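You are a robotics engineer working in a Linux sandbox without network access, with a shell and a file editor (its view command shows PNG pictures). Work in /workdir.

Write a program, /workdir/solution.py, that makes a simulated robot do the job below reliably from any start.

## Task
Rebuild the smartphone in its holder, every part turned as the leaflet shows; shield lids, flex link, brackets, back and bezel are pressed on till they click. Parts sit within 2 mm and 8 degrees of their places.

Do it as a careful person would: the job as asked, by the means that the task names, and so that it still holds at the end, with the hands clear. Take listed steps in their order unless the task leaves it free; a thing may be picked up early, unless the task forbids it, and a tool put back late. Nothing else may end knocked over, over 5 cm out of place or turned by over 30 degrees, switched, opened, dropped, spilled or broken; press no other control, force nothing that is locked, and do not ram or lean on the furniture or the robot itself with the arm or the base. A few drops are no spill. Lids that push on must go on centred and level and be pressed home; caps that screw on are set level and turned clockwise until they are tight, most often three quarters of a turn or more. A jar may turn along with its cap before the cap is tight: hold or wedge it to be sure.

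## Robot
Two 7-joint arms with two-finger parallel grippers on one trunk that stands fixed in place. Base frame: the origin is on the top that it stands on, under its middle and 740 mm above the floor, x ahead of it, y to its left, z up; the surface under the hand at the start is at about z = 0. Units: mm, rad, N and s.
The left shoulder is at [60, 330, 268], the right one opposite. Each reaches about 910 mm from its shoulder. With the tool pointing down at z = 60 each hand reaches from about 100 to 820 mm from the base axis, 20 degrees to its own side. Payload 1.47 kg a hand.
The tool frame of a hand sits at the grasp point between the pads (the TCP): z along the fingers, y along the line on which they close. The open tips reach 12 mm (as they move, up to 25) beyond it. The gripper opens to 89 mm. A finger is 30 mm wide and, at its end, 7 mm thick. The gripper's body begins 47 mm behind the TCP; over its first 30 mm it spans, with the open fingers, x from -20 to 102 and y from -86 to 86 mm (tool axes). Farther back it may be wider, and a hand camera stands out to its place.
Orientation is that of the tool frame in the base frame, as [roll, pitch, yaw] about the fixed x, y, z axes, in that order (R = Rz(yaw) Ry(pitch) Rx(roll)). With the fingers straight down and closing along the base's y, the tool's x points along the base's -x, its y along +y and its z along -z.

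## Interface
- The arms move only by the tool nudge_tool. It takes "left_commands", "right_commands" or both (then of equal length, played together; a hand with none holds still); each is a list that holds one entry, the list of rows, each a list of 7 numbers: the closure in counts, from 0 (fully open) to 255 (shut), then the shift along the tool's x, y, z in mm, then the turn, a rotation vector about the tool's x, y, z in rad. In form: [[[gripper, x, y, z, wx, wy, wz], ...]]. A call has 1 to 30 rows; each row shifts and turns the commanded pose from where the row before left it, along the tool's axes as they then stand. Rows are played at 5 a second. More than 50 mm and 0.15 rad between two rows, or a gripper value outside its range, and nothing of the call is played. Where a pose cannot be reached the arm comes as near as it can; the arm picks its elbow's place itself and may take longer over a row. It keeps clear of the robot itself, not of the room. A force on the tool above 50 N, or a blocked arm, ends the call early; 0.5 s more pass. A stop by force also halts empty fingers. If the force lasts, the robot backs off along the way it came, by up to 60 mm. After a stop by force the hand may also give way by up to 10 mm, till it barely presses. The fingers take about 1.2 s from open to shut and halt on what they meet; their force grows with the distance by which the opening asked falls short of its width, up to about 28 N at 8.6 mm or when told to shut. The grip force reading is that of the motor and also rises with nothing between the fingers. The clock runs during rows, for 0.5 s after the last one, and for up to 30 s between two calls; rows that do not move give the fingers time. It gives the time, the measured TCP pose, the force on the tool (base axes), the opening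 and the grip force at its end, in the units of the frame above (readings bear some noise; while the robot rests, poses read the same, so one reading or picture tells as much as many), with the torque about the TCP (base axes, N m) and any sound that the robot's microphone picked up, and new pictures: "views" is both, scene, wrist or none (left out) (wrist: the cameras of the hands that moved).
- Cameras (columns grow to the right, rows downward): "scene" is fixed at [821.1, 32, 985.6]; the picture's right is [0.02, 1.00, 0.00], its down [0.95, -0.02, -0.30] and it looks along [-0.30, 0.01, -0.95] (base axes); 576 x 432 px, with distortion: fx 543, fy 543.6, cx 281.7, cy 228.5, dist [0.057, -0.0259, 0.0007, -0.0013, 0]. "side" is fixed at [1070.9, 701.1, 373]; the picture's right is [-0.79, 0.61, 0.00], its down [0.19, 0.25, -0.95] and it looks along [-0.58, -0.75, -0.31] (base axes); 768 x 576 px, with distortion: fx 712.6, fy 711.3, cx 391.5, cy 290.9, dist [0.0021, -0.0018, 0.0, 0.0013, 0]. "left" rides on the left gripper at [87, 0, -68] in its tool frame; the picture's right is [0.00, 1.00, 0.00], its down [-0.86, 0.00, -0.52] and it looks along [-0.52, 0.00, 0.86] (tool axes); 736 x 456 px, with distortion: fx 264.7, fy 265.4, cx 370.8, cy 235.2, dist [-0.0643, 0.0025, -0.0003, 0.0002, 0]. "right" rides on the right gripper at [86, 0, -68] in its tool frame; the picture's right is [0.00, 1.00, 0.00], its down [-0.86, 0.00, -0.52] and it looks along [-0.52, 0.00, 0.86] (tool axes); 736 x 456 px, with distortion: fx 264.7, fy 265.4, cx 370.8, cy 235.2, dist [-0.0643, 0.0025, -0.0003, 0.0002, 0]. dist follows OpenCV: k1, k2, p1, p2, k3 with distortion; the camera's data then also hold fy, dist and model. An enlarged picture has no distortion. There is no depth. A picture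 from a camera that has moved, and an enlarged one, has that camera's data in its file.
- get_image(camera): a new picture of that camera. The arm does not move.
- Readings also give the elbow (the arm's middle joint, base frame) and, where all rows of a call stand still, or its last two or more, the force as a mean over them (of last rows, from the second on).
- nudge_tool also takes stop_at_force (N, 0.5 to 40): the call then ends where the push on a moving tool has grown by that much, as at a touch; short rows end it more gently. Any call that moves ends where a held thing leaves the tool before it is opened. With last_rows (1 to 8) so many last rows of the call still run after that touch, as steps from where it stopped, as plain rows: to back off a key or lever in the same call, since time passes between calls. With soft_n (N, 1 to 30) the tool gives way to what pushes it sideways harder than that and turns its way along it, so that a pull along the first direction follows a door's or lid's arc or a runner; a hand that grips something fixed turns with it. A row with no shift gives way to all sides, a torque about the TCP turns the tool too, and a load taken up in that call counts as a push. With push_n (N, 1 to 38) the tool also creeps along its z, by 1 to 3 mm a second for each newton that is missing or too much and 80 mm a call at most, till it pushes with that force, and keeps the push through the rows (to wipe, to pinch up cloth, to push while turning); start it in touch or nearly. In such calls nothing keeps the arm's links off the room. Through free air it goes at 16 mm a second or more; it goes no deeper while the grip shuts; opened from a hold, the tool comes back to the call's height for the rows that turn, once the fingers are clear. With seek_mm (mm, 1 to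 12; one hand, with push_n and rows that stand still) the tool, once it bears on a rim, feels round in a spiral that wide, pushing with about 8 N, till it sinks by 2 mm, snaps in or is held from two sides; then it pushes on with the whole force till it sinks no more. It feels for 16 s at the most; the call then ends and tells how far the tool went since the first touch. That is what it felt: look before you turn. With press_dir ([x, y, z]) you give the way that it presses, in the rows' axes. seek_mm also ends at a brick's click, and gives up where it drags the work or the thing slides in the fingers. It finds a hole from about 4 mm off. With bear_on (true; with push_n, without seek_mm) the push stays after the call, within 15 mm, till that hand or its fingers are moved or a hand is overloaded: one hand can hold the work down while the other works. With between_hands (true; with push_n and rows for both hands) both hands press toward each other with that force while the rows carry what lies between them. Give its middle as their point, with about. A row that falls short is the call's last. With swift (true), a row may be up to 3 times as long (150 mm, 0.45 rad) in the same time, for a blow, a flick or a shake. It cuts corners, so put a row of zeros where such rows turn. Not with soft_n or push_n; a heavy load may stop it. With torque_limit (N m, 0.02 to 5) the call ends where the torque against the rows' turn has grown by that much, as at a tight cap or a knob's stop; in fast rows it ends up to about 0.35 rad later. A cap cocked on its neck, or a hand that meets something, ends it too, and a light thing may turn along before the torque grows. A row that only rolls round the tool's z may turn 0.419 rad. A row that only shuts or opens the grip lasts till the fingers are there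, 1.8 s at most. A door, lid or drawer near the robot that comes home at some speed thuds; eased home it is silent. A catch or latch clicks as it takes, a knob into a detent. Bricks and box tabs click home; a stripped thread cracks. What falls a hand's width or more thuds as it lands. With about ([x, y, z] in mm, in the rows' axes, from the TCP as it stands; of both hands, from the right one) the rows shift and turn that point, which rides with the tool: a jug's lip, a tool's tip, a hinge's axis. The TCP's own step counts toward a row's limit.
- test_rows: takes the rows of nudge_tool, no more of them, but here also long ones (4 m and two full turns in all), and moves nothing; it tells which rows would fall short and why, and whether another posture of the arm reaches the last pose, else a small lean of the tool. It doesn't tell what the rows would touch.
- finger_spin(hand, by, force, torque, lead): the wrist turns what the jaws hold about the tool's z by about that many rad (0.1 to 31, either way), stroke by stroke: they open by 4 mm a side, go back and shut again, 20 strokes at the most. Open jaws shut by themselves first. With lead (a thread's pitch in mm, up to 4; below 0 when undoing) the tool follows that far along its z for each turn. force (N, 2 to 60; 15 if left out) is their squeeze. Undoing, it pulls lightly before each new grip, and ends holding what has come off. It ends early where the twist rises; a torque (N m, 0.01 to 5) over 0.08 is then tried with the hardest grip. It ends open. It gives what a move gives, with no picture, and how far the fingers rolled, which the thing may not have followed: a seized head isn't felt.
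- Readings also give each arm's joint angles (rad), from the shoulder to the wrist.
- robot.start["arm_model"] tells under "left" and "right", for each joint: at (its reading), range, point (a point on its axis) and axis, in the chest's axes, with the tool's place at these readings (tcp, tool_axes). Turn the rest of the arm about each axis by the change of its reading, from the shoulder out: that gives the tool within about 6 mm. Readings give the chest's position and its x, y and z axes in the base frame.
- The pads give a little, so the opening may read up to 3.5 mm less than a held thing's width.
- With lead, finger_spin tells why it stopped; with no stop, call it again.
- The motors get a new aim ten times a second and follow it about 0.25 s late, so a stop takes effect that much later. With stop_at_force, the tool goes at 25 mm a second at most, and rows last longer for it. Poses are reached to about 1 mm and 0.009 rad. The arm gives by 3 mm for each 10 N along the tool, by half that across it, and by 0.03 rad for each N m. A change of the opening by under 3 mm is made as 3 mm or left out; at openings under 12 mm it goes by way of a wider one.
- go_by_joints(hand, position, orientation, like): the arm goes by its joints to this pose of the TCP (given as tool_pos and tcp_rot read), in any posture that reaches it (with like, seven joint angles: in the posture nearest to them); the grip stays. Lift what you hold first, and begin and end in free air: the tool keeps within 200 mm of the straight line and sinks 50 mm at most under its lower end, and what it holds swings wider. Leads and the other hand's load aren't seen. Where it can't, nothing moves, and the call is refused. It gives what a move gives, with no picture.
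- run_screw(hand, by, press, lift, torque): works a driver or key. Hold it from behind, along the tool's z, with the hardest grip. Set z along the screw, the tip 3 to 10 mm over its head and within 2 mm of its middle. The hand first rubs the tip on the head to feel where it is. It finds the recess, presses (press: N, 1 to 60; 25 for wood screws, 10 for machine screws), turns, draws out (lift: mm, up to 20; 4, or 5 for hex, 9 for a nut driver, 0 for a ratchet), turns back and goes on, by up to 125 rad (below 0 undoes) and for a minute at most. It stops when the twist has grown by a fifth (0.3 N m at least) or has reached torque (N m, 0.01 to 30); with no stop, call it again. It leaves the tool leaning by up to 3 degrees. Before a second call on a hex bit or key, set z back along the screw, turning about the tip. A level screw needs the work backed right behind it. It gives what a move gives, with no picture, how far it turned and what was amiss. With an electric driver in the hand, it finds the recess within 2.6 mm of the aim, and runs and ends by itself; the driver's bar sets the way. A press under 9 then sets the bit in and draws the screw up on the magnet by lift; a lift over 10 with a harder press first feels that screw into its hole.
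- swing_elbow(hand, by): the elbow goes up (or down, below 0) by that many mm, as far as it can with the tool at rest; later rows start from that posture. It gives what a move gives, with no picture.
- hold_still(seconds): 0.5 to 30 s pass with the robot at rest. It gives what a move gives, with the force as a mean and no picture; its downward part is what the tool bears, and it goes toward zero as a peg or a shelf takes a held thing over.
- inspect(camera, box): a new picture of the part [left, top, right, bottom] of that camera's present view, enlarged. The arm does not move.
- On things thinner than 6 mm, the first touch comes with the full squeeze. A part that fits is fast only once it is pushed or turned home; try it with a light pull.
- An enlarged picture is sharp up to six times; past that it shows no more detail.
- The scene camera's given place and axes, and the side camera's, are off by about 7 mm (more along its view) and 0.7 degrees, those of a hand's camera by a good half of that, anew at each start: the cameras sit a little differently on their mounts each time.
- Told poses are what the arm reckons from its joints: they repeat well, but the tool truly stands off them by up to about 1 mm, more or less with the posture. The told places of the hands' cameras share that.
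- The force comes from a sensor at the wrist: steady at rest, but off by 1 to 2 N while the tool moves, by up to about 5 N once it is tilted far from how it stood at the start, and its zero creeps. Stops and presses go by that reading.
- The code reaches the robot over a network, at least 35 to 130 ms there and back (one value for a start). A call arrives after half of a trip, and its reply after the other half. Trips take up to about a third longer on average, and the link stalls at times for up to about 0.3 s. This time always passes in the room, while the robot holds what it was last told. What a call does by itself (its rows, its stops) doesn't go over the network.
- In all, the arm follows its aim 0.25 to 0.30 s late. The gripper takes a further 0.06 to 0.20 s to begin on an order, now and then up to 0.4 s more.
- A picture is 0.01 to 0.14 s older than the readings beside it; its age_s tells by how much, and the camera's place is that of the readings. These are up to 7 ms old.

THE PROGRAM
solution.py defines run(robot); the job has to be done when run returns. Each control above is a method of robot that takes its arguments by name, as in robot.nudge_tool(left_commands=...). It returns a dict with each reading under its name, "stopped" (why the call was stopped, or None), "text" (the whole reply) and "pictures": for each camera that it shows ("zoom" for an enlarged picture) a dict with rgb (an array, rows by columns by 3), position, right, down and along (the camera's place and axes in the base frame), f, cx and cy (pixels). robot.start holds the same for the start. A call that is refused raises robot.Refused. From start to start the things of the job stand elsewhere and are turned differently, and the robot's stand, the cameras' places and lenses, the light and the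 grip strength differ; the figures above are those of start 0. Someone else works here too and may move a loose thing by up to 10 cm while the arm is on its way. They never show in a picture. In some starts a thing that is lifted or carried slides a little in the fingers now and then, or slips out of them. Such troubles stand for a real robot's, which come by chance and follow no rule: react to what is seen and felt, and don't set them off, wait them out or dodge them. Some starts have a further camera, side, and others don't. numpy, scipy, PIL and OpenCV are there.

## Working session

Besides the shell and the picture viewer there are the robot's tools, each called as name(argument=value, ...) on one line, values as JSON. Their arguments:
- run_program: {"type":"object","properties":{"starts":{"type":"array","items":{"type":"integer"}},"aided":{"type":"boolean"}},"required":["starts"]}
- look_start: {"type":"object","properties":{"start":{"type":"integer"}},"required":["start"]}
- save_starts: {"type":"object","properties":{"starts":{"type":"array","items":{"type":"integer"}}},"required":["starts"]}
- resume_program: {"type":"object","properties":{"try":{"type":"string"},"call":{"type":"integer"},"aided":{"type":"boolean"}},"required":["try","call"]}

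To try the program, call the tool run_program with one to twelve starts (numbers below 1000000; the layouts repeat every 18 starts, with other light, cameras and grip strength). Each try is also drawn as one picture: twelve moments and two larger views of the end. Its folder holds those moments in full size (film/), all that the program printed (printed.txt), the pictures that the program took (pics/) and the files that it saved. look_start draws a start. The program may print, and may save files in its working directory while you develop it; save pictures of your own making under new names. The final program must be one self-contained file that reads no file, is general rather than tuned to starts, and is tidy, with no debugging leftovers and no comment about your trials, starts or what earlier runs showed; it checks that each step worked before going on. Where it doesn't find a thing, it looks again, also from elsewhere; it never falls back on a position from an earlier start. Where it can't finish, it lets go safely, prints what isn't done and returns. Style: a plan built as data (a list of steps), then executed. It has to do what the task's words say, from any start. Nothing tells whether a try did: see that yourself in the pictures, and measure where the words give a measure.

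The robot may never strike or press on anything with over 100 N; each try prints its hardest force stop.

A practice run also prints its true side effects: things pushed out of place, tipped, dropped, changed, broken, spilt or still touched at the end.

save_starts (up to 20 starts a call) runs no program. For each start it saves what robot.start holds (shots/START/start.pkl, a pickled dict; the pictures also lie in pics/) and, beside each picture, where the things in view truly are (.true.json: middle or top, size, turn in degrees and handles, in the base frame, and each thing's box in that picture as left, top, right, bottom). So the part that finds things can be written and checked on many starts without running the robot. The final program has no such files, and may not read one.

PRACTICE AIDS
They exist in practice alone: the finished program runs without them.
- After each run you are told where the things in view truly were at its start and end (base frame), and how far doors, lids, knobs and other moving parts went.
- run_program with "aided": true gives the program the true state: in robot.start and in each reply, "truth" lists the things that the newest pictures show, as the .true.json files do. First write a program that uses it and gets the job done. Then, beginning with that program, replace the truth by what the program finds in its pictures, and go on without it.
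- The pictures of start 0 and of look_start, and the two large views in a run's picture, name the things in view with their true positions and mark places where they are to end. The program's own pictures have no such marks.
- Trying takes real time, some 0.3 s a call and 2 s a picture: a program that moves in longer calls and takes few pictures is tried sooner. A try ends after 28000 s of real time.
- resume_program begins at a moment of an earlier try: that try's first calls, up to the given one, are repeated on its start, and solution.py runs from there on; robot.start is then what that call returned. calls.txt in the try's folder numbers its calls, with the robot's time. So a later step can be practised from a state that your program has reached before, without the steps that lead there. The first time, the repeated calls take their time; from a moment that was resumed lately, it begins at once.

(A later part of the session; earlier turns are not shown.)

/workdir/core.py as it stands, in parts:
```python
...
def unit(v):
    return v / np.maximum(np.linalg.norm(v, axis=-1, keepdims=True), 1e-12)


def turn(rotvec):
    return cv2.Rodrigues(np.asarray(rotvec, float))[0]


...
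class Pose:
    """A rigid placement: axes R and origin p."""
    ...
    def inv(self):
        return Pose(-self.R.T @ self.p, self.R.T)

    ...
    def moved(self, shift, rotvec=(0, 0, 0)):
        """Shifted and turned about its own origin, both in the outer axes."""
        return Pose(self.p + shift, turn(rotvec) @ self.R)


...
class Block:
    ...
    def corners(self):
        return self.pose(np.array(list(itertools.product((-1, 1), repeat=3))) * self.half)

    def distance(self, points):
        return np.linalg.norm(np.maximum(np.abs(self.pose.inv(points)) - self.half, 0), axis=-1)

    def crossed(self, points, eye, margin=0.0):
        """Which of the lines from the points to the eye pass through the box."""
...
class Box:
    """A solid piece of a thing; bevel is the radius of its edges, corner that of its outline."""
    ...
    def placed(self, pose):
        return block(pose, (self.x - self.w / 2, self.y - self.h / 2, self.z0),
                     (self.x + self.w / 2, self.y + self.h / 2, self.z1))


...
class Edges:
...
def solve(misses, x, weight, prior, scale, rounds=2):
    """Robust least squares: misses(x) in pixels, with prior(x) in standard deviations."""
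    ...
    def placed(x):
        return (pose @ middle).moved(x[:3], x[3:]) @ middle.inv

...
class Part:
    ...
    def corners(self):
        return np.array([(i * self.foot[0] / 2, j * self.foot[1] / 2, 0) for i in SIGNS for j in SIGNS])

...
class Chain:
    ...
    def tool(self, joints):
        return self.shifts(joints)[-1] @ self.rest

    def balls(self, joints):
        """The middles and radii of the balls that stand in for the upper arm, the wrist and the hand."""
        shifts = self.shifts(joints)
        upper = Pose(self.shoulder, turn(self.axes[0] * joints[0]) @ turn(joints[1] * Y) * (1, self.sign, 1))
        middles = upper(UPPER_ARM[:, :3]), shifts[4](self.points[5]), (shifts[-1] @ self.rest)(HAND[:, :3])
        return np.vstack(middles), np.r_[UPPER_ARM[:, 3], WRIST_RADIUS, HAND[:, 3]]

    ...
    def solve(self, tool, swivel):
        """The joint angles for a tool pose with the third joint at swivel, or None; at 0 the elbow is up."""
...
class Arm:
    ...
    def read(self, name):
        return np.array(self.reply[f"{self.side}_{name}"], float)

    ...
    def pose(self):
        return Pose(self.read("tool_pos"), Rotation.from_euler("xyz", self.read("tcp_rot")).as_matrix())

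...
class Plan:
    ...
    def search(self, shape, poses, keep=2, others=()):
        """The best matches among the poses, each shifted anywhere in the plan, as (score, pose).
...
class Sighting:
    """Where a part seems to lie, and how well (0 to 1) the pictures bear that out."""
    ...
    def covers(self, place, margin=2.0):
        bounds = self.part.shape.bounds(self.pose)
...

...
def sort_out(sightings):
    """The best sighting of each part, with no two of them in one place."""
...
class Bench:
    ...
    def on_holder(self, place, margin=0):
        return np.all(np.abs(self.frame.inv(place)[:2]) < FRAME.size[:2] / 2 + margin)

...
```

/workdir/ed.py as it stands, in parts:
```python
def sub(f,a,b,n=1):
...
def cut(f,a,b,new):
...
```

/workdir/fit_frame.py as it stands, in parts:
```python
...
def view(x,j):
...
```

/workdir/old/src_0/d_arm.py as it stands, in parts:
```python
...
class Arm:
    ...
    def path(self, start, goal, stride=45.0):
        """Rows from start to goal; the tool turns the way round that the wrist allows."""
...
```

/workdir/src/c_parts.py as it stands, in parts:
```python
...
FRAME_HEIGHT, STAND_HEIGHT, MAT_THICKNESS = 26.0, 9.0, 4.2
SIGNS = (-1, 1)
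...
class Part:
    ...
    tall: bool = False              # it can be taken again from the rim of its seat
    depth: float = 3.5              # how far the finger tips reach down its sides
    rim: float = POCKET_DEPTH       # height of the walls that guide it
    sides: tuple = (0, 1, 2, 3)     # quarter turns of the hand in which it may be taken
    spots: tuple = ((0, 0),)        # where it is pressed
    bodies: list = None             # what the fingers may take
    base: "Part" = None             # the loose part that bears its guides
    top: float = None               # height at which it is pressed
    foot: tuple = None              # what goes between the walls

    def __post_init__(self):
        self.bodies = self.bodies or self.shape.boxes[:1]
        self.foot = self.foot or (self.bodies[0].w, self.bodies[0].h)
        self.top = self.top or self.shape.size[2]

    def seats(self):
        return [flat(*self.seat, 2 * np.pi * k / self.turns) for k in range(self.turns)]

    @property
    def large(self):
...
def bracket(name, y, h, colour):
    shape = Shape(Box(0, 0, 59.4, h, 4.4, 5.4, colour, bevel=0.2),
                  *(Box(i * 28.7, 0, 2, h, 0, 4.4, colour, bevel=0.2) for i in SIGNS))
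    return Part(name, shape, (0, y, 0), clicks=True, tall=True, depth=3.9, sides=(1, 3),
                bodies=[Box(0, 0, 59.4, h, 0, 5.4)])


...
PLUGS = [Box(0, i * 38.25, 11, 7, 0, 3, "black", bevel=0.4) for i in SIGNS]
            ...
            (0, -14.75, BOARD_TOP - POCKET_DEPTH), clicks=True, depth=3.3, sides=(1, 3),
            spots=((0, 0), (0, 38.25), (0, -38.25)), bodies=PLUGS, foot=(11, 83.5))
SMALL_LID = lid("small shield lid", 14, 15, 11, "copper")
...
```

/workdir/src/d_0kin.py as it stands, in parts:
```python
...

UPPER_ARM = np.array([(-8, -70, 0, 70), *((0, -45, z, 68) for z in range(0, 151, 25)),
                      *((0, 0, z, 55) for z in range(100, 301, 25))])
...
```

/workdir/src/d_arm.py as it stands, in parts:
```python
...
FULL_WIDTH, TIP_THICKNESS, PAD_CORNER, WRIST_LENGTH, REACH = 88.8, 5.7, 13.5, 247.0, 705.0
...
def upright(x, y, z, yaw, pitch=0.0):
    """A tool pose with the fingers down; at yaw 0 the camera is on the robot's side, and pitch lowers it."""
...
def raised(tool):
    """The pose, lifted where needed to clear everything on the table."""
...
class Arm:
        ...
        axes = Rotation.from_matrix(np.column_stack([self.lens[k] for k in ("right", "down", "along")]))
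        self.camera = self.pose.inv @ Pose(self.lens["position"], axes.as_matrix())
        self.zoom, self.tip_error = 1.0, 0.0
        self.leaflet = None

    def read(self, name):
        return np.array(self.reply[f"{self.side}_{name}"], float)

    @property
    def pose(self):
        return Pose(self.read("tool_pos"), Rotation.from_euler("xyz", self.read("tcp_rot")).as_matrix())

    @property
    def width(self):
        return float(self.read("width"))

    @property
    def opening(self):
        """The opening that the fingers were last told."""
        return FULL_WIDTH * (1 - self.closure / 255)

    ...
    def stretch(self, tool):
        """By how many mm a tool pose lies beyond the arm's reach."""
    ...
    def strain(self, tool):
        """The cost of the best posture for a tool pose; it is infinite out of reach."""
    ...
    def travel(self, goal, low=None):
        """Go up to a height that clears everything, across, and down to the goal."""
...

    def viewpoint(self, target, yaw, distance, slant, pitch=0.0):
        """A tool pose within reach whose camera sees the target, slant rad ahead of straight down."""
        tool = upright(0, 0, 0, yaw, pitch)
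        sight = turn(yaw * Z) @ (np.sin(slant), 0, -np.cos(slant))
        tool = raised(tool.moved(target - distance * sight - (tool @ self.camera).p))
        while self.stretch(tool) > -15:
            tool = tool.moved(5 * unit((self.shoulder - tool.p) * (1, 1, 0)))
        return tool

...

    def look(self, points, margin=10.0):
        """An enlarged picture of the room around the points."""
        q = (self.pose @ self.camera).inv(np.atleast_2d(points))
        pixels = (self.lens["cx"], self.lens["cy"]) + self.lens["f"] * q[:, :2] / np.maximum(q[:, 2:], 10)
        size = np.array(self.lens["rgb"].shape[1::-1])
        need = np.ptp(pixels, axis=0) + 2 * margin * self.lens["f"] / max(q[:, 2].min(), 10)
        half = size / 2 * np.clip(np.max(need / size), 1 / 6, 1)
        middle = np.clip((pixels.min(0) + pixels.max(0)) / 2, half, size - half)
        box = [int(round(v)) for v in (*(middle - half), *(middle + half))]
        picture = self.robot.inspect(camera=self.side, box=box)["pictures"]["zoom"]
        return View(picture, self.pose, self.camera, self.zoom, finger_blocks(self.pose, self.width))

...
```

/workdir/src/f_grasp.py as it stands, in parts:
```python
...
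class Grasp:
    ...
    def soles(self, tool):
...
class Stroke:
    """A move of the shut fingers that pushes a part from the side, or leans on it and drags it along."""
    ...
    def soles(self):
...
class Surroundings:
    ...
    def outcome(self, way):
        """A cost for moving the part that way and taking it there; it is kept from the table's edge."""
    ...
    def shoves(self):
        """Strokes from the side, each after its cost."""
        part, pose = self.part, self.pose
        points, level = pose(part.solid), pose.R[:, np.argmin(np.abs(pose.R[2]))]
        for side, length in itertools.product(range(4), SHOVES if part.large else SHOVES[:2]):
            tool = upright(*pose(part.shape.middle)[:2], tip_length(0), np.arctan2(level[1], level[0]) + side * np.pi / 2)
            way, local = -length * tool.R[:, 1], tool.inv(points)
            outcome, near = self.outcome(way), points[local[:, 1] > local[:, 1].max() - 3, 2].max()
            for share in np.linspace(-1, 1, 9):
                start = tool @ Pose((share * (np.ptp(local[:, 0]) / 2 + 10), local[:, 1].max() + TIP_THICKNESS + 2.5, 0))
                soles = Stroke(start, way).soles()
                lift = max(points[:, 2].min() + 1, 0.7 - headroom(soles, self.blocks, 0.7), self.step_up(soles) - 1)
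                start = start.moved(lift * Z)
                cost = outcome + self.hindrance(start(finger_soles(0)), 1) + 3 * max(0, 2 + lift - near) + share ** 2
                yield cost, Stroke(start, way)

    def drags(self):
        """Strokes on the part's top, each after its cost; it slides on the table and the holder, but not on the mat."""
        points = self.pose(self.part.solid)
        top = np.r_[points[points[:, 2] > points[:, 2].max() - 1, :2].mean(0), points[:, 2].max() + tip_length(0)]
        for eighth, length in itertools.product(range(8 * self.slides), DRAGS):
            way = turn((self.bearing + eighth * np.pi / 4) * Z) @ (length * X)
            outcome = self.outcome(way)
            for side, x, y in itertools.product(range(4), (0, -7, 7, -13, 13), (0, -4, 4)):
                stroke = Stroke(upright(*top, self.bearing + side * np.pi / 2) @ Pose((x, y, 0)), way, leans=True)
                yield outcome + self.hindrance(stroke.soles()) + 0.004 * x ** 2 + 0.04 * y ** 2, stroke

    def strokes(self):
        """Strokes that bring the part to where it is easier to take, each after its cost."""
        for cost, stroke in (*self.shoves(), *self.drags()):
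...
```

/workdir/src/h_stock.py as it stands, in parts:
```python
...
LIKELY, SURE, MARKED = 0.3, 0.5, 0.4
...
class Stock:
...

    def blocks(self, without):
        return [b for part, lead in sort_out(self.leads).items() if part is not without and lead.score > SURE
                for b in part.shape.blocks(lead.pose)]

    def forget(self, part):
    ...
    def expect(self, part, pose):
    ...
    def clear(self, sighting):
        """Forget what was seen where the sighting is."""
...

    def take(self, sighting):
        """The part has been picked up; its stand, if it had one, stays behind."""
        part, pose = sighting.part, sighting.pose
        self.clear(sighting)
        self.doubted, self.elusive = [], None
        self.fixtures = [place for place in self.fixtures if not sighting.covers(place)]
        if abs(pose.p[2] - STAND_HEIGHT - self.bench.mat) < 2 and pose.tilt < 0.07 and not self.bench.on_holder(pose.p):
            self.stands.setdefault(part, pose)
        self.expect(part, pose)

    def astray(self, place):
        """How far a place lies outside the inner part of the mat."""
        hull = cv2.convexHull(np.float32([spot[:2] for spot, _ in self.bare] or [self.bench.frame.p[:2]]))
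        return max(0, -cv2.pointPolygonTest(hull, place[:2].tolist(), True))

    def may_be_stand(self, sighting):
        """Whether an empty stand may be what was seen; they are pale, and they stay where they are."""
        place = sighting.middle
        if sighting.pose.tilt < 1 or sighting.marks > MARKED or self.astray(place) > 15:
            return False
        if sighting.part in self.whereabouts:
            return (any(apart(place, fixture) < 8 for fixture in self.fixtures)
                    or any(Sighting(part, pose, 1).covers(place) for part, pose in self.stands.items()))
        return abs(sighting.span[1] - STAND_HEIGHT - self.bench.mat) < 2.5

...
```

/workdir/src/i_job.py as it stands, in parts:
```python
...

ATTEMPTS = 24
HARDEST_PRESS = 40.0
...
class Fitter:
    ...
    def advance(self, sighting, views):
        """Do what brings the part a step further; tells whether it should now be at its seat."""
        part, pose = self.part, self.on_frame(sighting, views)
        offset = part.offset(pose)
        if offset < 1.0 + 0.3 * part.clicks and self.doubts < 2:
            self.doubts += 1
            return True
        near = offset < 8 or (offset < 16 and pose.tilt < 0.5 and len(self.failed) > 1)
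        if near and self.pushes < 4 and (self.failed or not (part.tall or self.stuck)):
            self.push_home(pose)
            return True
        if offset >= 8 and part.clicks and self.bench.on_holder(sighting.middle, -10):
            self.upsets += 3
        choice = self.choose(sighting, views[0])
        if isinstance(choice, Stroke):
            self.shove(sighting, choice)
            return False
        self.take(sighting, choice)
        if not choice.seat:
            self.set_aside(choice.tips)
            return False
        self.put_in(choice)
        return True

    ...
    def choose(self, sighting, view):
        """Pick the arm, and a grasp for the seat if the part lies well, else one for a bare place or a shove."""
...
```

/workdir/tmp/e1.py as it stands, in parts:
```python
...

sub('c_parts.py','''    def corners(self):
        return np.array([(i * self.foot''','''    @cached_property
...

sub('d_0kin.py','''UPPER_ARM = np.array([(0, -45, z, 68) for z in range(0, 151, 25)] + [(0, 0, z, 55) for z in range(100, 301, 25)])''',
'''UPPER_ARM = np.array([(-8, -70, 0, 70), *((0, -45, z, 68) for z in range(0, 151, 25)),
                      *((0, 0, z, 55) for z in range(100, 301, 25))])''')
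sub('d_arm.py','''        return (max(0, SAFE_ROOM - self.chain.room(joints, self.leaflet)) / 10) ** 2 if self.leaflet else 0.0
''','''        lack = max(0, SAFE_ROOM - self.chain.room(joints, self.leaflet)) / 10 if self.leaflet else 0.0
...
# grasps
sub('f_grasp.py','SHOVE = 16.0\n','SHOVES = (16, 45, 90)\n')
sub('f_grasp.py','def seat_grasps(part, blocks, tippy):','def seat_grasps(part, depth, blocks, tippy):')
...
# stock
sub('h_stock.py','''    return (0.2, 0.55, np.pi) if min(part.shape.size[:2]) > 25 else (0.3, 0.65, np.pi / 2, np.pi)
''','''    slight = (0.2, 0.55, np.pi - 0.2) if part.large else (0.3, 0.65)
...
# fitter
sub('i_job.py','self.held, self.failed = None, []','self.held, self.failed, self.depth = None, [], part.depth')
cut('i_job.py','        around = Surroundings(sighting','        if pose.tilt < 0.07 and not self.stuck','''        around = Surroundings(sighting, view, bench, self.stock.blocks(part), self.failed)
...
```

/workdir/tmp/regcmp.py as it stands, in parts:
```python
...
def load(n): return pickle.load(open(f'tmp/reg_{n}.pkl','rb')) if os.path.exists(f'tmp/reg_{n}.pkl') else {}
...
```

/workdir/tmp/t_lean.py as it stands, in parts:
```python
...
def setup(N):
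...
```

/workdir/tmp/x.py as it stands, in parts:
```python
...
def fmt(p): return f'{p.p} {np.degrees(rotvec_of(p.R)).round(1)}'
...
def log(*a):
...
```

```bash
cd /workdir && for r in 037_start47 039_start15 040_start15 047_start4; do echo == $r; grep -n -B2 "leant" runs/$r/log.txt | cut -c1-260 | head -12; done; cat > tmp/t_lean2.py <<'E'
exec(open('tmp/t_lean.py').read().split("if __name__")[0])
for run,qs in (('049_start71',[[-0.48,0.89,0.3,1.06,-0.25,1.22,0.12],[-0.35,0.86,0,1.07,0,1.21,1.17]]),('047_start4',[[-0.42,1.03,0.3,1.51,0.98,1.51,-2.48]])):
    r,b,s=setup(pickle.load(open(f'runs/{run}/snaps.pkl','rb'))[0]); a=b.arms[0]
    print(run,'leaflet',fmt(a.leaflet.pose),'corners',a.leaflet.corners()[[3,7]])
    for q in qs:
        q=np.array(q); m,rad=a.chain.balls(q); print((a.leaflet.distance(m)-rad).round())
        t=a.chain.tool(q)
        for sv in (-1.2,-.9,-.6,-.3,0,.3,.6,.9):
            j=a.chain.solve(t,sv)
            if j is not None:
                m,rad=a.chain.balls(j); print('  ',sv,j,(a.leaflet.distance(m)-rad).round()[:10])
E
PYTHONPATH=$PYTHONPATH:. python tmp/t_lean2.py
```

```text
== 037_start47
627-  shut 32.8 18.6 [-0.3  0.9 -1. ]
628- aside 0.8 [550.27 510.62  28.92] [101.2 -67.8  73. ]
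629:      TEXT 1429.6 the left upper arm leant on something, up to 5 N
== 039_start15
53-  shut 12.0 15.9 [ 0.2 -0.4  0. ]
54- aside 9.73 [615.59 166.24  27.09] [ 72.5 -88.9  52.3] [19.72 95.99  0.  ]
55:      TEXT 356.6 the left upper arm leant on something, up to 12 N
56:      TEXT 358.2 the left upper arm leant on something, up to 8 N
57:      TEXT 359.4 the left upper arm leant on something, up to 7 N
58-  down True [-0.09 -0.14  2.81] [-0.5  0.1  3. ] [-0.12  1.01  0.03  1.44  1.11  1.49 -2.48]
59:      TEXT 360.7 the left upper arm leant on something, up to 15 N
60:      TEXT 362.4 the left upper arm leant on something, up to 19 N
--
904-[663]survey -110 63 [('silver br', ([ 288., -193.]), 0.76)]
905-[669]   jump cost 6.6 [([ 0.5 , -0.53,  0.  ,  2.91,  0.  ,  0.77,  2.24])] [ 293.23 -201.78  108.35]
906:      TEXT 3472.5 the left upper arm leant on something, up to 28 N
== 040_start15
840- aside 8.51 [560.28 484.33  29.74] [101.1 -67.8  73. ] [-37.19  90.67   0.  ]
841-   jump cost 6.3 [([ 0.01,  0.52, -0.59,  1.79,  0.9 ,  1.66, -1.47]), ([-0.06,  1.04, -0.9 ,  1.71,  1.62,  2.03, -2.64])] [560.28 484.33  75.07]
842:      TEXT 1855.1 the left upper arm leant on something, up to 19 N
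843:      TEXT 1856.6 the left upper arm leant on something, up to 24 N
844:      TEXT 1858.5 the left upper arm leant on something, up to 21 N
== 047_start4
154- aside 13.61 [593.26 199.77  53.56] [ 67.5 -80.5  58. ] [17.13 96.49 -0.  ]
155-   refused it found no way there; nothing moved [ 0.04 -0.1  -0.04  2.65  0.66  0.67  1.09] [([-0.2 ,  0.95,  0.  ,  1.53,  1.18,  1.68, -2.52])]
156:      TEXT 1009.3 the left upper arm leant on something, up to 14 N
157:      TEXT 1011.2 the left upper arm leant on something, up to 15 N
158:      TEXT 1012.4 the left upper arm leant on something, up to 12 N
159-  down True [ 0.44  0.43 -0.06] [-1.1  0.7  2.1] [-0.42  1.03  0.3   1.51  0.98  1.51 -2.48]
160:      TEXT 1013.6 the left upper arm leant on something, up to 12 N
161:      TEXT 1015.2 the left upper arm leant on something, up to 57 N
162-      TEXT 1015.2 hardest press of base, trunk or arm so far: 57 N
163-  swept None
164:      TEXT 1016.6 the left upper arm leant on something, up to 56 N
165:      TEXT 1017.8 the left upper arm leant on something, up to 55 N
049_start71 leaflet [227.65  46.52 134.  ] [48.1 43.3 76.5] corners [[ 134.52 -156.51  265.34]
 [ 173.72  261.65  267.99]]
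[ 10.  22.  12.  10.  15.  25.  40.  58.  74.  86. 100. 117. 135. 155. 176. 197. 220. 457. 497. 487. 479. 568. 559. 552. 494. 482. 502. 521.]
   -1.2 [ 0.21  1.19 -1.2   1.01  1.05  1.48 -0.38] [ 54.  51.  28.   8. -10. -19. -21. -11.  10.   9.]
   -0.9 [ 0.13  1.06 -0.9   1.03  0.77  1.36 -0.3 ] [50. 47. 27.  9. -3. -7. -4.  7. 25. 28.]
   -0.6 [ 0.01  0.95 -0.6   1.05  0.5   1.27 -0.21] [42. 42. 24. 10.  2.  2.  9. 22. 40. 45.]
   -0.3 [-0.15  0.89 -0.3   1.06  0.24  1.22 -0.1 ] [31. 35. 19.  9.  6. 10. 20. 35. 53. 60.]
   0 [-0.31  0.87  0.    1.07 -0.    1.2   0.01] [20. 28. 15.  9. 10. 18. 30. 47. 64. 74.]
   0.3 [-0.48  0.89  0.3   1.06 -0.25  1.22  0.12] [10. 22. 12. 10. 15. 25. 40. 58. 74. 86.]
   0.6 [-0.63  0.95  0.6   1.05 -0.51  1.27  0.23] [ 0. 18. 11. 12. 20. 33. 50. 68. 83. 96.]
   0.9 [-0.75  1.06  0.9   1.03 -0.77  1.36  0.32] [ -6.  16.  12.  16.  26.  41.  58.  78.  90. 104.]
[ 18.  27.  15.   9.  11.  20.  33.  50.  67.  77.  91. 107. 125. 145. 165. 187. 209. 460. 475. 495. 516. 531. 550. 569. 482. 509. 509. 527.]
   -1.2 [ 0.18  1.18 -1.2   1.01  1.05  1.49  0.78] [ 52.  49.  27.   6. -10. -19. -20.  -9.  13.  13.]
   -0.9 [ 0.09  1.05 -0.9   1.03  0.77  1.36  0.86] [47. 45. 25.  8. -3. -7. -3.  9. 28. 31.]
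   -0.6 [-0.03  0.94 -0.6   1.05  0.5   1.28  0.95] [39. 40. 22.  9.  2.  4. 11. 25. 43. 48.]
   -0.3 [-0.18  0.88 -0.3   1.07  0.24  1.23  1.06] [29. 33. 18.  9.  7. 12. 23. 38. 56. 64.]
   0 [-0.35  0.86  0.    1.07  0.    1.21  1.17] [18. 27. 15.  9. 11. 20. 33. 50. 67. 77.]
   0.3 [-0.52  0.88  0.3   1.07 -0.24  1.23  1.28] [ 7. 21. 12. 11. 17. 28. 43. 61. 77. 89.]
   0.6 [-0.67  0.94  0.6   1.05 -0.5   1.28  1.39] [-2. 17. 12. 14. 23. 37. 53. 72. 86. 99.]
   0.9 [-0.79  1.05  0.9   1.03 -0.77  1.36  1.48] [ -7.  15.  13.  18.  29.  45.  62.  82.  93. 108.]
047_start4 leaflet [216.86  22.96 131.1 ] [48.5 41.7 74.3] corners [[ 113.54 -175.3   262.1 ]
 [ 172.14  240.59  264.45]]
[ 15.  31.  22.  19.  23.  33.  47.  63.  85.  95. 108. 124. 142. 161. 181. 202. 224. 306. 291. 262. 234. 312. 286. 260. 281. 246. 284. 321.]
   -1.2 [ 0.54  1.51 -1.2   1.52  2.23  2.46 -2.45] [ 75.  70.  45.  21.  -2. -24. -44. -55. -11. -27.]
   -0.9 [ 0.39  1.27 -0.9   1.49  1.84  2.23 -2.58] [ 67.  63.  40.  18.  -2. -17. -24. -20.  11.   5.]
   -0.6 [ 0.21  1.12 -0.6   1.48  1.58  2.02 -2.6 ] [56. 55. 35. 16.  2. -5. -5.  4. 33. 33.]
   -0.3 [ 0.01  1.03 -0.3   1.48  1.37  1.83 -2.59] [43. 47. 29. 15.  7.  7. 12. 24. 52. 56.]
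   0 [-0.2   1.01  0.    1.49  1.18  1.67 -2.55] [28. 38. 24. 16. 14. 19. 29. 44. 69. 77.]
   0.3 [-0.42  1.03  0.3   1.51  0.98  1.51 -2.48] [15. 31. 22. 19. 23. 33. 47. 63. 85. 95.]
   0.6 [-0.64  1.12  0.6   1.53  0.75  1.36 -2.37] [  4.  27.  23.  26.  36.  50.  66.  84. 100. 113.]
   0.9 [-0.85  1.29  0.9   1.56  0.43  1.22 -2.2 ] [ -1.  25.  28.  37.  51.  68.  86. 106. 114. 130.]
```

```bash
cd /workdir && cat > tmp/t_lean3.py <<'E'
exec(open('tmp/t_lean.py').read().split("if __name__")[0])
import glob,re,os
rows=[]
for run in sorted(glob.glob('runs/0[34][0-9]_start*')):
    if not (os.path.exists(run+'/snaps.pkl') and os.path.exists(run+'/log.txt')): continue
    SN=pickle.load(open(run+'/snaps.pkl','rb'))
    if not SN: continue
    r,b,s=setup(SN[0]); L=open(run+'/log.txt').read().split('\n')
    for i,l in enumerate(L):
        qs=[]
        m=re.search(r'jump cost [\d.]+ \[(.*)\] \[(.*)\]$',l)
        if m:
            q=np.array([float(x) for x in re.findall(r'-?[\d.]+',m.group(1))][-7:]); p=np.array([float(x) for x in m.group(2).split()])
        else:
            m=re.search(r'  down .*\[([^\[]*)\]$',l)
            if not m or len(m.group(1).split())!=7: continue
            q=np.array([float(x) for x in m.group(1).split()]); p=None
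        if p is None: 
            side=[x for x in L[:i] if ' choose ' in x][-1].split('choose ')[1].split()[0]; a=b.arms[side=='right']
        else: a=min(b.arms,key=lambda a:np.linalg.norm(a.chain.tool(q).p-p))
        mm,rad=a.chain.balls(q); d=a.leaflet.distance(mm)-rad
        if d.min()<24: rows.append((d.min(),run[5:],i,a.side,int(d.argmin()),q,d[:7].round(),any('leant' in x for x in L[i-2:i+3]),a.chain.tool(q).p.round()))
for r in sorted(rows,key=lambda r:r[0]): print(round(r[0]),*r[1:5],r[5][:3],r[6],'LEAN' if r[7] else '',r[8])
E
PYTHONPATH=$PYTHONPATH:. python tmp/t_lean3.py | cut -c1-170 > tmp/o.txt; wc -l tmp/o.txt; head -70 tmp/o.txt
```

```text
167 tmp/o.txt
-21 039_start15 1924 right 23 [ 0.28 -0.4   0.6 ] [ 78.  77.  89. 104. 121. 140. 160.]  [ 263. -106.   98.]
-6 039_start15 1870 right 18 [ 0.32 -0.43  0.6 ] [ 80.  79.  91. 107. 124. 143. 164.]  [ 251. -104.   98.]
-5 039_start15 1899 right 18 [ 2.02 -0.89 -1.2 ] [161. 137. 145. 155. 167. 181. 197.]  [ 251. -102.   99.]
-5 039_start15 1923 right 18 [ 2.02 -0.89 -1.2 ] [161. 137. 145. 155. 167. 181. 197.]  [ 251. -102.   99.]
-3 039_start15 904 right 20 [ 0.5  -0.53  0.  ] [ 92.  87. 102. 119. 137. 157. 178.] LEAN [ 291. -204.  106.]
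1 037_start52 472 left 3 [-0.22  0.79 -0.3 ] [21. 23.  8.  1.  1.  8. 21.]  [655. 601.  90.]
1 037_start52 474 left 3 [-0.22  0.78 -0.3 ] [21. 23.  9.  1.  2.  9. 22.]  [650. 600.  88.]
2 037_start47 629 left 0 [-1.22  1.01  0.56] [  2.  20.  39.  60.  81. 104. 127.] LEAN [550. 513.  29.]
3 040_start15 916 left 0 [-0.15  1.08 -0.77] [ 3. 25. 21. 22. 29. 42. 58.]  [561. 486.  33.]
3 040_start15 844 left 0 [-0.14  1.09 -0.77] [ 3. 25. 21. 21. 28. 41. 57.] LEAN [560. 481.  27.]
4 037_start48 710 left 0 [-1.14  0.56  0.54] [  4.  23.  37.  54.  73.  94. 116.]  [345. 305.  39.]
4 039_start4 342 left 0 [-0.66  1.03 -0.  ] [ 4. 26. 24. 29. 39. 53. 70.]  [621. 486.  29.]
4 039_start15 57 left 0 [-0.12  1.01  0.03] [ 4. 25. 21. 22. 28. 41. 57.] LEAN [613. 165.  29.]
4 039_start14 364 right 0 [ 0.15 -0.01 -0.  ] [ 4. 16. 24. 36. 52. 71. 91.]  [ 387. -280.   30.]
6 046_start12 134 right 0 [-0.65 -0.84  0.6 ] [ 6. 33. 29. 32. 40. 53. 70.]  [ 289. -364.  113.]
7 040_start15 840 left 0 [-0.06  1.04 -0.9 ] [ 7. 27. 20. 19. 24. 35. 50.] LEAN [561. 486.  74.]
7 040_start15 915 left 0 [-0.06  1.04 -0.9 ] [ 7. 27. 20. 19. 24. 35. 50.]  [561. 486.  74.]
7 037_start48 709 left 0 [-1.2   0.44  0.6 ] [  7.  25.  38.  53.  72.  92. 113.]  [344. 305.  75.]
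7 041_start57 18 left 1 [ 0.4  -0.62 -0.6 ] [ 13.   7.  27.  49.  72.  95. 119.]  [359. 479. 359.]
7 041_start57 175 left 1 [ 0.4  -0.62 -0.6 ] [ 13.   7.  27.  49.  72.  95. 119.]  [359. 479. 359.]
7 041_start57 304 left 1 [ 0.4  -0.62 -0.6 ] [ 13.   7.  27.  49.  72.  95. 119.]  [359. 479. 359.]
7 041_start57 374 left 1 [ 0.4  -0.62 -0.6 ] [ 13.   7.  27.  49.  72.  95. 119.]  [359. 479. 359.]
7 041_start57 773 left 1 [ 0.4  -0.62 -0.6 ] [ 13.   7.  27.  49.  72.  95. 119.]  [359. 479. 359.]
8 046_start12 135 right 0 [-0.72 -0.31  0.6 ] [ 8. 35. 36. 42. 54. 69. 86.]  [ 386. -377.  105.]
8 040_start0 989 left 5 [ 0.6   0.94 -0.6 ] [62. 50. 32. 18.  9.  8. 12.]  [715. 146. 121.]
8 037_start45 765 left 0 [ 0.08  0.14 -0.05] [ 8. 26. 30. 40. 53. 70. 89.]  [454. 319.  34.]
9 039_start15 794 left 20 [ 0.61 -0.87  0.  ] [ 50.  50.  70.  92. 114. 137. 160.]  [234. 209. 118.]
9 049_start71 644 left 3 [-0.35  0.87  0.  ] [18. 27. 15.  9. 11. 19. 32.] LEAN [698. 563. 118.]
9 049_start71 672 left 3 [-0.35  0.87  0.  ] [18. 27. 15.  9. 11. 19. 32.] LEAN [698. 563. 118.]
9 039_start3 18 left 1 [ 0.4  -0.62 -0.6 ] [ 15.   9.  27.  47.  69.  92. 116.]  [359. 482. 359.]
9 039_start3 177 left 1 [ 0.4  -0.62 -0.6 ] [ 15.   9.  27.  47.  69.  92. 116.]  [359. 482. 359.]
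9 039_start3 303 left 1 [ 0.4  -0.62 -0.6 ] [ 15.   9.  27.  47.  69.  92. 116.]  [359. 482. 359.]
9 039_start3 904 left 1 [ 0.4  -0.62 -0.6 ] [ 15.   9.  27.  47.  69.  92. 116.]  [359. 482. 359.]
9 040_start5 260 right 5 [ 0.47  0.95 -0.3 ] [63. 58. 39. 24. 13.  9. 11.]  [ 714. -126.   81.]
9 049_start71 628 left 3 [-0.35  0.86  0.  ] [18. 27. 15.  9. 11. 20. 33.] LEAN [700. 563. 125.]
9 040_start16 707 left 5 [ 0.37  0.96 -0.6 ] [60. 48. 31. 18. 10.  9. 13.]  [743. 293. 119.]
9 040_start0 991 left 5 [ 0.61  0.93 -0.6 ] [62. 51. 33. 19. 11.  9. 13.]  [710. 146. 117.]
10 049_start71 625 left 0 [-0.48  0.89  0.3 ] [10. 22. 12. 10. 15. 25. 40.] LEAN [709. 540. 121.]
10 049_start71 641 left 0 [-0.48  0.89  0.3 ] [10. 22. 12. 10. 15. 25. 40.] LEAN [709. 540. 121.]
10 049_start71 670 left 0 [-0.48  0.89  0.3 ] [10. 22. 12. 10. 15. 25. 40.] LEAN [709. 540. 121.]
10 040_start5 830 right 5 [0.29 0.92 0.  ] [51. 50. 33. 19. 11. 10. 14.]  [ 717. -134.   88.]
10 040_start5 240 right 5 [0.26 0.92 0.  ] [49. 49. 31. 18. 10. 10. 15.]  [ 718. -155.   77.]
10 040_start11 339 left 3 [-0.    0.89  0.3 ] [20. 29. 16. 10. 10. 17. 30.]  [633.  37.  81.]
10 046_start12 131 right 0 [-0.75 -0.85  0.6 ] [10. 35. 29. 29. 35. 47. 62.]  [ 326. -347.  195.]
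10 040_start5 258 right 5 [ 0.48  0.94 -0.3 ] [64. 59. 40. 25. 14. 10. 13.]  [ 710. -124.   81.]
11 040_start16 739 left 5 [ 0.38  0.95 -0.6 ] [61. 48. 32. 19. 11. 11. 15.]  [738. 294. 115.]
11 040_start16 741 left 5 [ 0.38  0.95 -0.6 ] [61. 48. 32. 19. 11. 11. 15.]  [740. 292. 118.]
11 040_start5 176 right 5 [0.26 0.91 0.  ] [49. 49. 32. 18. 11. 11. 16.]  [ 720. -155.   84.]
11 040_start5 178 right 5 [0.26 0.91 0.  ] [49. 49. 32. 18. 11. 11. 16.]  [ 716. -156.   77.]
11 040_start5 242 right 5 [0.26 0.91 0.  ] [49. 49. 32. 18. 11. 11. 16.]  [ 719. -155.   81.]
11 040_start1 1018 left 4 [ 0.19  0.75 -0.6 ] [43. 36. 22. 13. 11. 16. 26.]  [571. 281.  78.]
11 040_start16 705 left 5 [ 0.36  0.94 -0.6 ] [59. 47. 31. 19. 11. 11. 15.]  [737. 309. 117.]
11 049_start75 19 left 1 [ 0.4  -0.62 -0.6 ] [ 17.  11.  29.  49.  71.  94. 117.]  [359. 482. 359.]
11 049_start75 191 left 1 [ 0.4  -0.62 -0.6 ] [ 17.  11.  29.  49.  71.  94. 117.]  [359. 482. 359.]
11 049_start75 303 left 1 [ 0.4  -0.62 -0.6 ] [ 17.  11.  29.  49.  71.  94. 117.]  [359. 482. 359.]
11 049_start75 759 left 1 [ 0.4  -0.62 -0.6 ] [ 17.  11.  29.  49.  71.  94. 117.]  [359. 482. 359.]
11 037_start48 662 left 0 [ 0.13  0.02 -0.25] [11. 19. 24. 34. 49. 67. 86.]  [404. 372.  34.]
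11 040_start5 832 right 5 [0.29 0.9  0.  ] [51. 50. 33. 20. 12. 11. 17.]  [ 714. -135.   90.]
12 037_start48 636 left 0 [ 0.14  0.02 -0.26] [12. 20. 24. 34. 49. 67. 86.]  [404. 372.  34.]
12 041_start65 177 left 5 [ 0.84  1.   -0.6 ] [72. 61. 43. 27. 16. 12. 15.]  [656.  -6.  86.]
12 041_start65 179 left 5 [ 0.84  1.   -0.6 ] [72. 61. 43. 27. 16. 12. 15.]  [656.  -6.  86.]
13 041_start63 15 left 0 [ 0.2   0.68 -1.2 ] [13. 27. 22. 22. 28. 40. 55.]  [505. 609. 208.]
13 037_start48 649 left 0 [ 0.15  0.02 -0.26] [13. 20. 24. 35. 49. 67. 86.]  [404. 368.  34.]
13 037_start52 143 left 9 [ 1.07  1.19 -0.58] [93. 72. 61. 52. 43. 36. 31.]  [622. 144.  26.]
13 047_start2 40 left 3 [ 0.01  0.64 -0.54] [32. 29. 18. 13. 16. 25. 38.]  [580. 501.  28.]
14 041_start63 90 right 5 [0.47 0.97 0.  ] [63. 61. 42. 27. 17. 14. 15.]  [678. -16.  79.]
14 037_start52 192 left 9 [ 1.1   1.2  -0.57] [94. 72. 62. 54. 46. 39. 33.]  [620. 112.  28.]
14 041_start54 203 left 3 [ 0.39  0.61 -0.6 ] [38. 29. 18. 14. 18. 27. 41.]  [628. 400.  77.]
15 047_start4 158 left 0 [-0.42  1.03  0.3 ] [15. 31. 22. 19. 23. 33. 47.] LEAN [594. 200.  54.]
15 037_start52 153 left 4 [ 0.38  0.87 -0.51] [62. 49. 33. 21. 15. 15. 20.]  [625. 155.  33.]
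```

```bash
cd /workdir && cat > tmp/t_lean4.py <<'E'
src=open('tmp/t_lean3.py').read().replace("if d.min()<24: rows.append((","if d[:8].min()<40: rows.append((a,").split("for r in sorted")[0]
exec(src)
import itertools
rows=[r for r in rows if r[5]<17]
leanruns={r[2] for r in rows if r[8]}
P=[r for r in rows if r[8]]; N=[r for r in rows if r[2] not in leanruns]
print(len(P),len(N))
def frames(rs): return [r[0].leaflet.pose.inv@Pose(r[0].shoulder,turn(r[0].chain.axes[0]*r[6][0])@turn(r[6][1]*Y)*(1,r[0].sign,1)) for r in rs]
C=np.array(list(itertools.product(range(-40,41,10),range(-120,-29,10),range(-20,121,10))),float); half=P[0][0].leaflet.half
def dist(F): return np.array([np.linalg.norm(np.maximum(np.abs(f(C))-half,0),axis=1) for f in F])
DP,DN=dist(frames(P)),dist(frames(N)); r=DP.max(0); bad=np.maximum(0,r-DN)
for i in np.argsort((bad>0).sum(0)+bad.sum(0)/10)[:8]: print(C[i],r[i].round(),(bad[:,i]>0).sum(),bad[:,i].max().round(),(DP[:,i]-r[i]).round(),[(N[k][2],round(bad[k,i])) for k in np.flatnonzero(bad[:,i]>0)][:8])
E
PYTHONPATH=$PYTHONPATH:. python tmp/t_lean4.py | cut -c1-330
```

```text
11 251
[-10. -60.  10.] 88.0 8 6.0 [-3. -8. -6. -8. -0. -7.  0. -7. -0. -7. -0.] [('037_start48', 4), ('037_start48', 6), ('039_start14', 4), ('039_start4', 6), ('041_start63', 1), ('046_start12', 5), ('046_start12', 6), ('046_start12', 4)]
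[-20. -60.  20.] 91.0 6 15.0 [ 0. -8. -7. -9. -1. -7. -0. -7. -0. -7. -0.] [('037_start48', 8), ('037_start48', 8), ('039_start4', 6), ('046_start12', 15), ('046_start12', 14), ('046_start12', 11)]
[-20. -50.  20.] 97.0 9 12.0 [-1. -6. -5. -7.  0. -7. -2. -7. -2. -7. -2.] [('037_start48', 10), ('037_start48', 9), ('037_start52', 2), ('037_start52', 2), ('039_start4', 3), ('040_start11', 0), ('046_start12', 12), ('046_start12', 11)]
[-20. -70.  20.] 87.0 9 20.0 [ -1. -12. -11. -13.  -4.  -8.   0.  -8.  -0.  -8.  -0.] [('037_start48', 8), ('037_start48', 8), ('039_start4', 10), ('040_start7', 2), ('041_start63', 0), ('046_start12', 20), ('046_start12', 19), ('046_start12', 15)]
[-10. -70.  10.] 84.0 12 11.0 [ -4. -12. -10. -13.  -3.  -8.   0.  -8.  -0.  -8.  -0.] [('037_start45', 3), ('037_start48', 4), ('037_start48', 6), ('039_start14', 5), ('039_start4', 11), ('041_start63', 3), ('046_start12', 9), ('046_start12', 11)]
[-30. -40.  30.] 110.0 9 19.0 [ 0. -5. -5. -6. -1. -8. -4. -8. -4. -8. -4.] [('037_start48', 16), ('037_start48', 13), ('037_start52', 7), ('037_start52', 7), ('039_start4', 2), ('040_start11', 3), ('046_start12', 19), ('046_start12', 15)]
[-30. -50.  20.] 104.0 8 22.0 [-8. -7. -6. -8. -0. -6.  0. -6. -0. -6. -0.] [('037_start48', 22), ('037_start48', 20), ('039_start4', 5), ('046_start12', 5), ('046_start12', 2), ('046_start12', 21), ('046_start12', 18), ('046_start12', 18)]
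[-30. -50.  30.] 104.0 9 23.0 [ 0. -8. -8. -9. -3. -9. -4. -9. -4. -9. -4.] [('037_start48', 15), ('037_start48', 13), ('037_start52', 3), ('037_start52', 3), ('039_start4', 5), ('040_start11', 3), ('046_start12', 23), ('046_start12', 19)]
```

```bash
cd /workdir && cat > tmp/e.py <<'E'
from ed import *
# stands
sub('c_parts.py','''    foot: tuple = None              # what goes between the walls
''','''    foot: tuple = None              # what goes between the walls
    posts: list = None              # x, y and size of the posts of the stand that it comes on
''')
sub('c_parts.py','''        self.top = self.top or self.shape.size[2]
''','''        self.top = self.top or self.shape.size[2]
        self.posts = self.posts or [(0, 0, 0.75 * self.foot[0], 0.72 * self.foot[1])]

    def stand(self, pose):
        return [Box(*post, -STAND_HEIGHT, 0).placed(pose) for post in self.posts]
''')
sub('c_parts.py','''                bodies=[Box(0, 0, 59.4, h, 0, 5.4)])''','''                bodies=[Box(0, 0, 59.4, h, 0, 5.4)], posts=[(i * 28.7, 0, 5.5, h - 1) for i in SIGNS])''')
sub('c_parts.py','''spots=((0, 0), (0, 38.25), (0, -38.25)), bodies=PLUGS, foot=(11, 83.5))''','''spots=((0, 0), (0, 38.25), (0, -38.25)), bodies=PLUGS, foot=(11, 83.5),
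            posts=[(0, plug.y, 7, 7) for plug in PLUGS])''')
sub('h_stock.py','''        return [b for part, lead in sort_out(self.leads).items() if part is not without and lead.score > SURE
                for b in part.shape.blocks(lead.pose)]
''','''        return self.posts + [b for part, lead in sort_out(self.leads).items() if part is not without and lead.score > SURE
                             for b in part.shape.blocks(lead.pose)]
''')
sub('h_stock.py','''    def blocks(self, without):''','''    @property
    def posts(self):
        return [post for part, pose in self.stands.items() for post in part.stand(pose)]

    def blocks(self, without):''')
cut('h_stock.py','    def take(self, sighting):','    def astray','''    def note_stand(self, sighting):
        """If the part lies on a stand, that will stay behind, and the part may fall beside it."""
        part, pose = sighting.part, sighting.pose
        if abs(pose.p[2] - STAND_HEIGHT - self.bench.mat) < 2 and pose.tilt < 0.07 and not self.bench.on_holder(pose.p):
            self.stands.setdefault(part, pose)
            self.whereabouts[part] = pose.p
            self.fixtures = [place for place in self.fixtures if not sighting.covers(place)]

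    def take(self, sighting):
        """The part has been picked up."""
        self.clear(sighting)
        self.doubted, self.elusive = [], None
        self.fixtures = [place for place in self.fixtures if not sighting.covers(place)]
        self.expect(sighting.part, sighting.pose)

''')
sub('h_stock.py','''        if sighting.pose.tilt < 1 or sighting.marks > MARKED or self.astray(place) > 15:''','''        if sighting.part.large or sighting.pose.tilt < 1 or sighting.marks > MARKED or self.astray(place) > 15:''')
sub('h_stock.py','''                    or any(Sighting(part, pose, 1).covers(place) for part, pose in self.stands.items()))''','''                    or any(post.distance(place) < 4 for post in self.posts))''')
sub('i_job.py','''        choice = self.choose(sighting, views[0])
''','''        self.stock.note_stand(sighting)
        choice = self.choose(sighting, views[0])
''')
sub('i_job.py','ATTEMPTS = 24','ATTEMPTS = 40')
cut('f_grasp.py','            outcome, near = self.outcome(way)','                soles = Stroke(start, way).soles()','''            outcome = self.outcome(way)
            for share in np.linspace(-1, 1, 9):
                offset = share * (np.ptp(local[:, 0]) / 2 + 10)
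                met = np.abs(local[:, 0] - offset) < 15
                near = points[met & (local[:, 1] > local[met, 1].max(initial=-np.inf) - 3), 2].max(initial=0)
                start = tool @ Pose((offset, local[:, 1].max() + TIP_THICKNESS + 2.5, 0))
''')
sub('d_0kin.py','(-8, -70, 0, 70)','(-10, -62, 8, 80)')
cut('d_arm.py','    def viewpoint(self','    def look(self','''    def viewpoint(self, target, yaw, distance, slant, pitch=0.0, slack=15):
        """A tool pose whose camera sees the target, slant rad ahead of straight down, and slack mm within reach."""
        tool = upright(0, 0, 0, yaw, pitch)
        sight = turn(yaw * Z) @ (np.sin(slant), 0, -np.cos(slant))
        tool = raised(tool.moved(target - distance * sight - (tool @ self.camera).p))
        while self.stretch(tool) > -slack:
            tool = tool.moved(5 * unit((self.shoulder - tool.p) * (1, 1, 0)))
        return tool

    def face(self, target, yaws, distance, slant, pitch=0.0, blocks=()):
        """Go to a viewpoint at the first of the yaws that comes easily and has the target in plain view."""
        best = np.inf, None
        for slack, (rank, yaw) in itertools.product((15, 55, 95), enumerate(yaws)):
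            cost = 0.25 * rank + (slack - 15) / 40
            if cost < best[0]:
                tool = self.viewpoint(target, yaw, distance, slant, pitch, slack)
                eye = tool @ self.camera
                _, down, ahead = eye.inv(target)
                hidden = any(b.crossed(np.array([target - 5 * Z]), eye.p)[0] for b in blocks)
                cost += self.strain(tool) + 2 * hidden + 8 * max(0, np.arctan2(abs(down), ahead) - 0.62)
                best = min((cost, tool), best, key=lambda item: item[0])
        self.travel(best[1])

''')
E
PYTHONPATH=$PYTHONPATH:. python tmp/e.py && sh b.sh x_none.py && python chk.py; grep -n "^\[[0-9]*\]\?.*choose\|== flex\|SETBACK" runs/049_start71/log.txt | sed -n '/== flex/,$p' | cut -c1-230 | head -70
```

```text
unknown attrs ['Refused', 'exc_info', 'go_by_joints', 'nudge_tool', 'process_time', 'sliding_window_view', 'stride_tricks', 'sub', 'time']
unused []
593:== flex link 1141.9
601:SETBACK the fingers lost it
602:== flex link 1168.6
607:SETBACK the fingers met something
608:== flex link 1201.9
613:SETBACK the fingers met something
614:== flex link 1232.3
617:[209]SETBACK the fingers met something
618:== flex link 1264.7
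686:[387]SETBACK the fingers met something
687:== flex link 2446.9
692:SETBACK the fingers met something
693:== flex link 2480.3
697:== flex link 2514.9
701:[400]SETBACK the fingers met something
702:== flex link 2547.7
707:SETBACK the fingers met something
708:== flex link 2580.8
711:[409]SETBACK the fingers met something
712:== flex link 2616.3
716:== flex link 2651.6
722:SETBACK the fingers met something
723:== flex link 2685.4
727:== flex link 2725.2
734:SETBACK the fingers met something
735:== flex link 2759.0
741:SETBACK the fingers met something
742:== flex link 2794.4
746:== flex link 2834.6
753:SETBACK the fingers met something
754:== flex link 2872.7
758:== flex link 2908.7
765:SETBACK the fingers met something
766:== flex link 2943.1
772:SETBACK the fingers met something
773:== flex link 2975.8
777:== flex link 3015.8
782:== flex link 3056.8
794:== flex link 3110.3
804:SETBACK the right arm was stopped: stopped (right hand): the held thing left the tool; the commanded pose is now the measured one
805:STEP SETBACK the right arm was stopped: stopped (right hand): the held thing left the tool; the commanded pose is now the measured one
```

```bash
cd /workdir && sed -n '593,617p;687,702p;777,805p' runs/049_start71/log.txt | cut -c1-260
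```

```text
== flex link 1141.9
[191][192]  close flex link [480.6  309.95  14.24] [('flex link', ([480.56, 309.76,  14.61]), 0, (0.87), 0.0)]
 choose left costs [0.0, -4.0] 2.57 w 11 tool [-0.   30.75 24.55] [127.3 127.3   0. ] seat True lift 2.4 -4.0 tips False
[193][194]  refit [ 0.16 -0.1  -0.  ] 0.97
  touch True -0.04 [-1.  -0.8  2.9]
  depth error 0.36
[195]  refit [ 0.32 -0.01 -0.  ] 0.92
  shut 9.6 0.1 [0.1 0.3 3.5]
SETBACK the fingers lost it
== flex link 1168.6
[196][197][198]  close flex link [480.56 309.76  14.61] [('flex link', ([480.23, 317.14,   9.24]), 67, (0.75), (0.0))]
 choose left costs [6.37, 7.63] 4.87 w 3.0 tool [-21.49 -38.24  10.58] [-85.8  85.8 -56.9] seat False lift 0.0 0.0 tips False
[199][200]  refit [-0.16 -0.02 -0.  ] 0.86
  above wanted 5.29
SETBACK the fingers met something
== flex link 1201.9
[201][202][203]  close flex link [480.23 317.14   9.24] [('flex link', ([480.44, 317.2 ,   9.65]), 66, (0.65), (0.05))]
 choose left costs [6.4, 7.67] 4.9 w 3.0 tool [-21.38  38.41  10.83] [-86.   86.6 -56.7] seat False lift 0.0 0.0 tips False
[204][205]  refit [-0.15 -0.2  -0.  ] 0.85
  above wanted 4.59
SETBACK the fingers met something
== flex link 1232.3
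[206][207][208]  close flex link [480.44 317.2    9.65] [('flex link', ([480.25, 317.04,   8.99]), 66, (0.74), (0.1))]
 choose left costs [10.4, 8.15] SHOVE [480.15 305.27  28.54] [180.   -0.8   0. ] [ 0.4 45.  -0. ]
[209]SETBACK the fingers met something
== flex link 2446.9
[388][389][390]  close flex link [480.45 319.45   8.71] [('flex link', ([480.83, 319.29,   9.29]), 93, (0.65), (0.03))]
 choose left costs [9.37, 9.56] 3.87 w 3.0 tool [-23.26 -38.31   0.17] [-66.9  66.8 -70.7] seat False lift 0.0 0.0 tips False
[391][392]  refit [-0.26 -0.37  0.  ] 0.85
  above wanted 5.15
SETBACK the fingers met something
== flex link 2480.3
[393][394][395]  close flex link [480.83 319.29   9.29] [('flex link', ([480.82, 319.19,   8.74]), 92, (0.64), (0.045))]
 choose left costs [13.3, 9.87] SHOVE [530.86 327.46  28.41] [127.9 126.7   0. ] [-45.     0.44  -0.  ]
[396]  shoved [-1.16  0.24 -0.3 ] -0.39 [ 1.1 -0.7  0. ] stopped in row 3 (left hand): the force on the tool changed by as much as was asked; the commanded pose now lies on the row's line, as far along as the tool got
== flex link 2514.9
[397][398]  close flex link [482.15 319.18   8.74] []
[399]  close flex link [482.15 319.18   8.74] [('flex link', ([480.95, 319.3 ,   9.27]), 85, (0.57), (0.045))]
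 choose left costs [13.45, 13.23] SHOVE [530.93 318.8   28.63] [127.9 126.6   0. ] [-45.     0.45  -0.  ]
[400]SETBACK the fingers met something
== flex link 2547.7
== flex link 3015.8
[460][461]  close flex link [475.88 284.19   5.56] []
[462]  close flex link [475.88 284.19   5.56] [('flex link', ([476.38, 324.41,   6.12]), 179, (0.8), (0.075))]
 choose left costs [23.77, 21.4] SHOVE [476.49 338.13  29.77] [  0.7 180.    0. ] [ -0.36 -45.    -0.  ]
[463]  shoved [  0.01 -45.73  -0.18] -0.56 [ 0.  -0.1  0.3] None
== flex link 3056.8
[464][465]  close flex link [476.04 281.91   6.12] []
[466]  close flex link [476.04 281.91   6.12] [('flex link', ([476.21, 324.53,   5.35]), 179, (0.84), (0.075))]
 choose left costs [21.83, 22.39] 5.05 w 11.0 tool [ -0.4  -52.78 -20.93] [ 0.7  0.9 90. ] seat False lift 0.0 0.0 tips False
[467][468]  refit [ 0.1  -0.23 -0.  ] 0.96
     false touch 4.0 -0.1
     false touch 2.9 0.2
  touch True 0.07 [-1.4 -0.2  3.4]
  depth error -0.97
  shut 10.8 15.9 [-1.  -0.1  3.4]
 aside 10.54 [ 421.92 -213.24   29.38] [ 130.4 -124.1    0. ] [0. 0. 0.]
  down True [ 0.08 -0.16  0.02] [-0.5  0.7  3.1] [ 0.96  0.86  0.03  1.35 -0.03  0.93 -0.52]
== flex link 3110.3
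[469][470]  close flex link [ 425.03 -266.16    5.56] []
[471]  close flex link [ 425.03 -266.16    5.56] [('flex link', ([ 424.95, -265.93,    5.75]), 178, (0.73), 0.0)]
 choose right costs [0.19] 0.19 w 11.0 tool [ -0.74 -36.44 -24.18] [-19.1 -16.6 -88.4] seat False lift 0.0 0.0 tips True
[472][473]  refit [-0.34  0.72 -0.  ] 0.93
  touch True 0.87 [-2.7  1.8  4.5]
  depth error -1.58
  shut 10.8 14.8 [-2.   1.9  5. ]
 aside 7.51 [ 471.83 -258.75   73.19] [ 85.7 -68.3  73.6] [-24.66  94.85  -0.  ]
      TEXT 3152.9 stopped (right hand): the held thing left the tool; the commanded pose is now the measured one
SETBACK the right arm was stopped: stopped (right hand): the held thing left the tool; the commanded pose is now the measured one
STEP SETBACK the right arm was stopped: stopped (right hand): the held thing left the tool; the commanded pose is now the measured one
```

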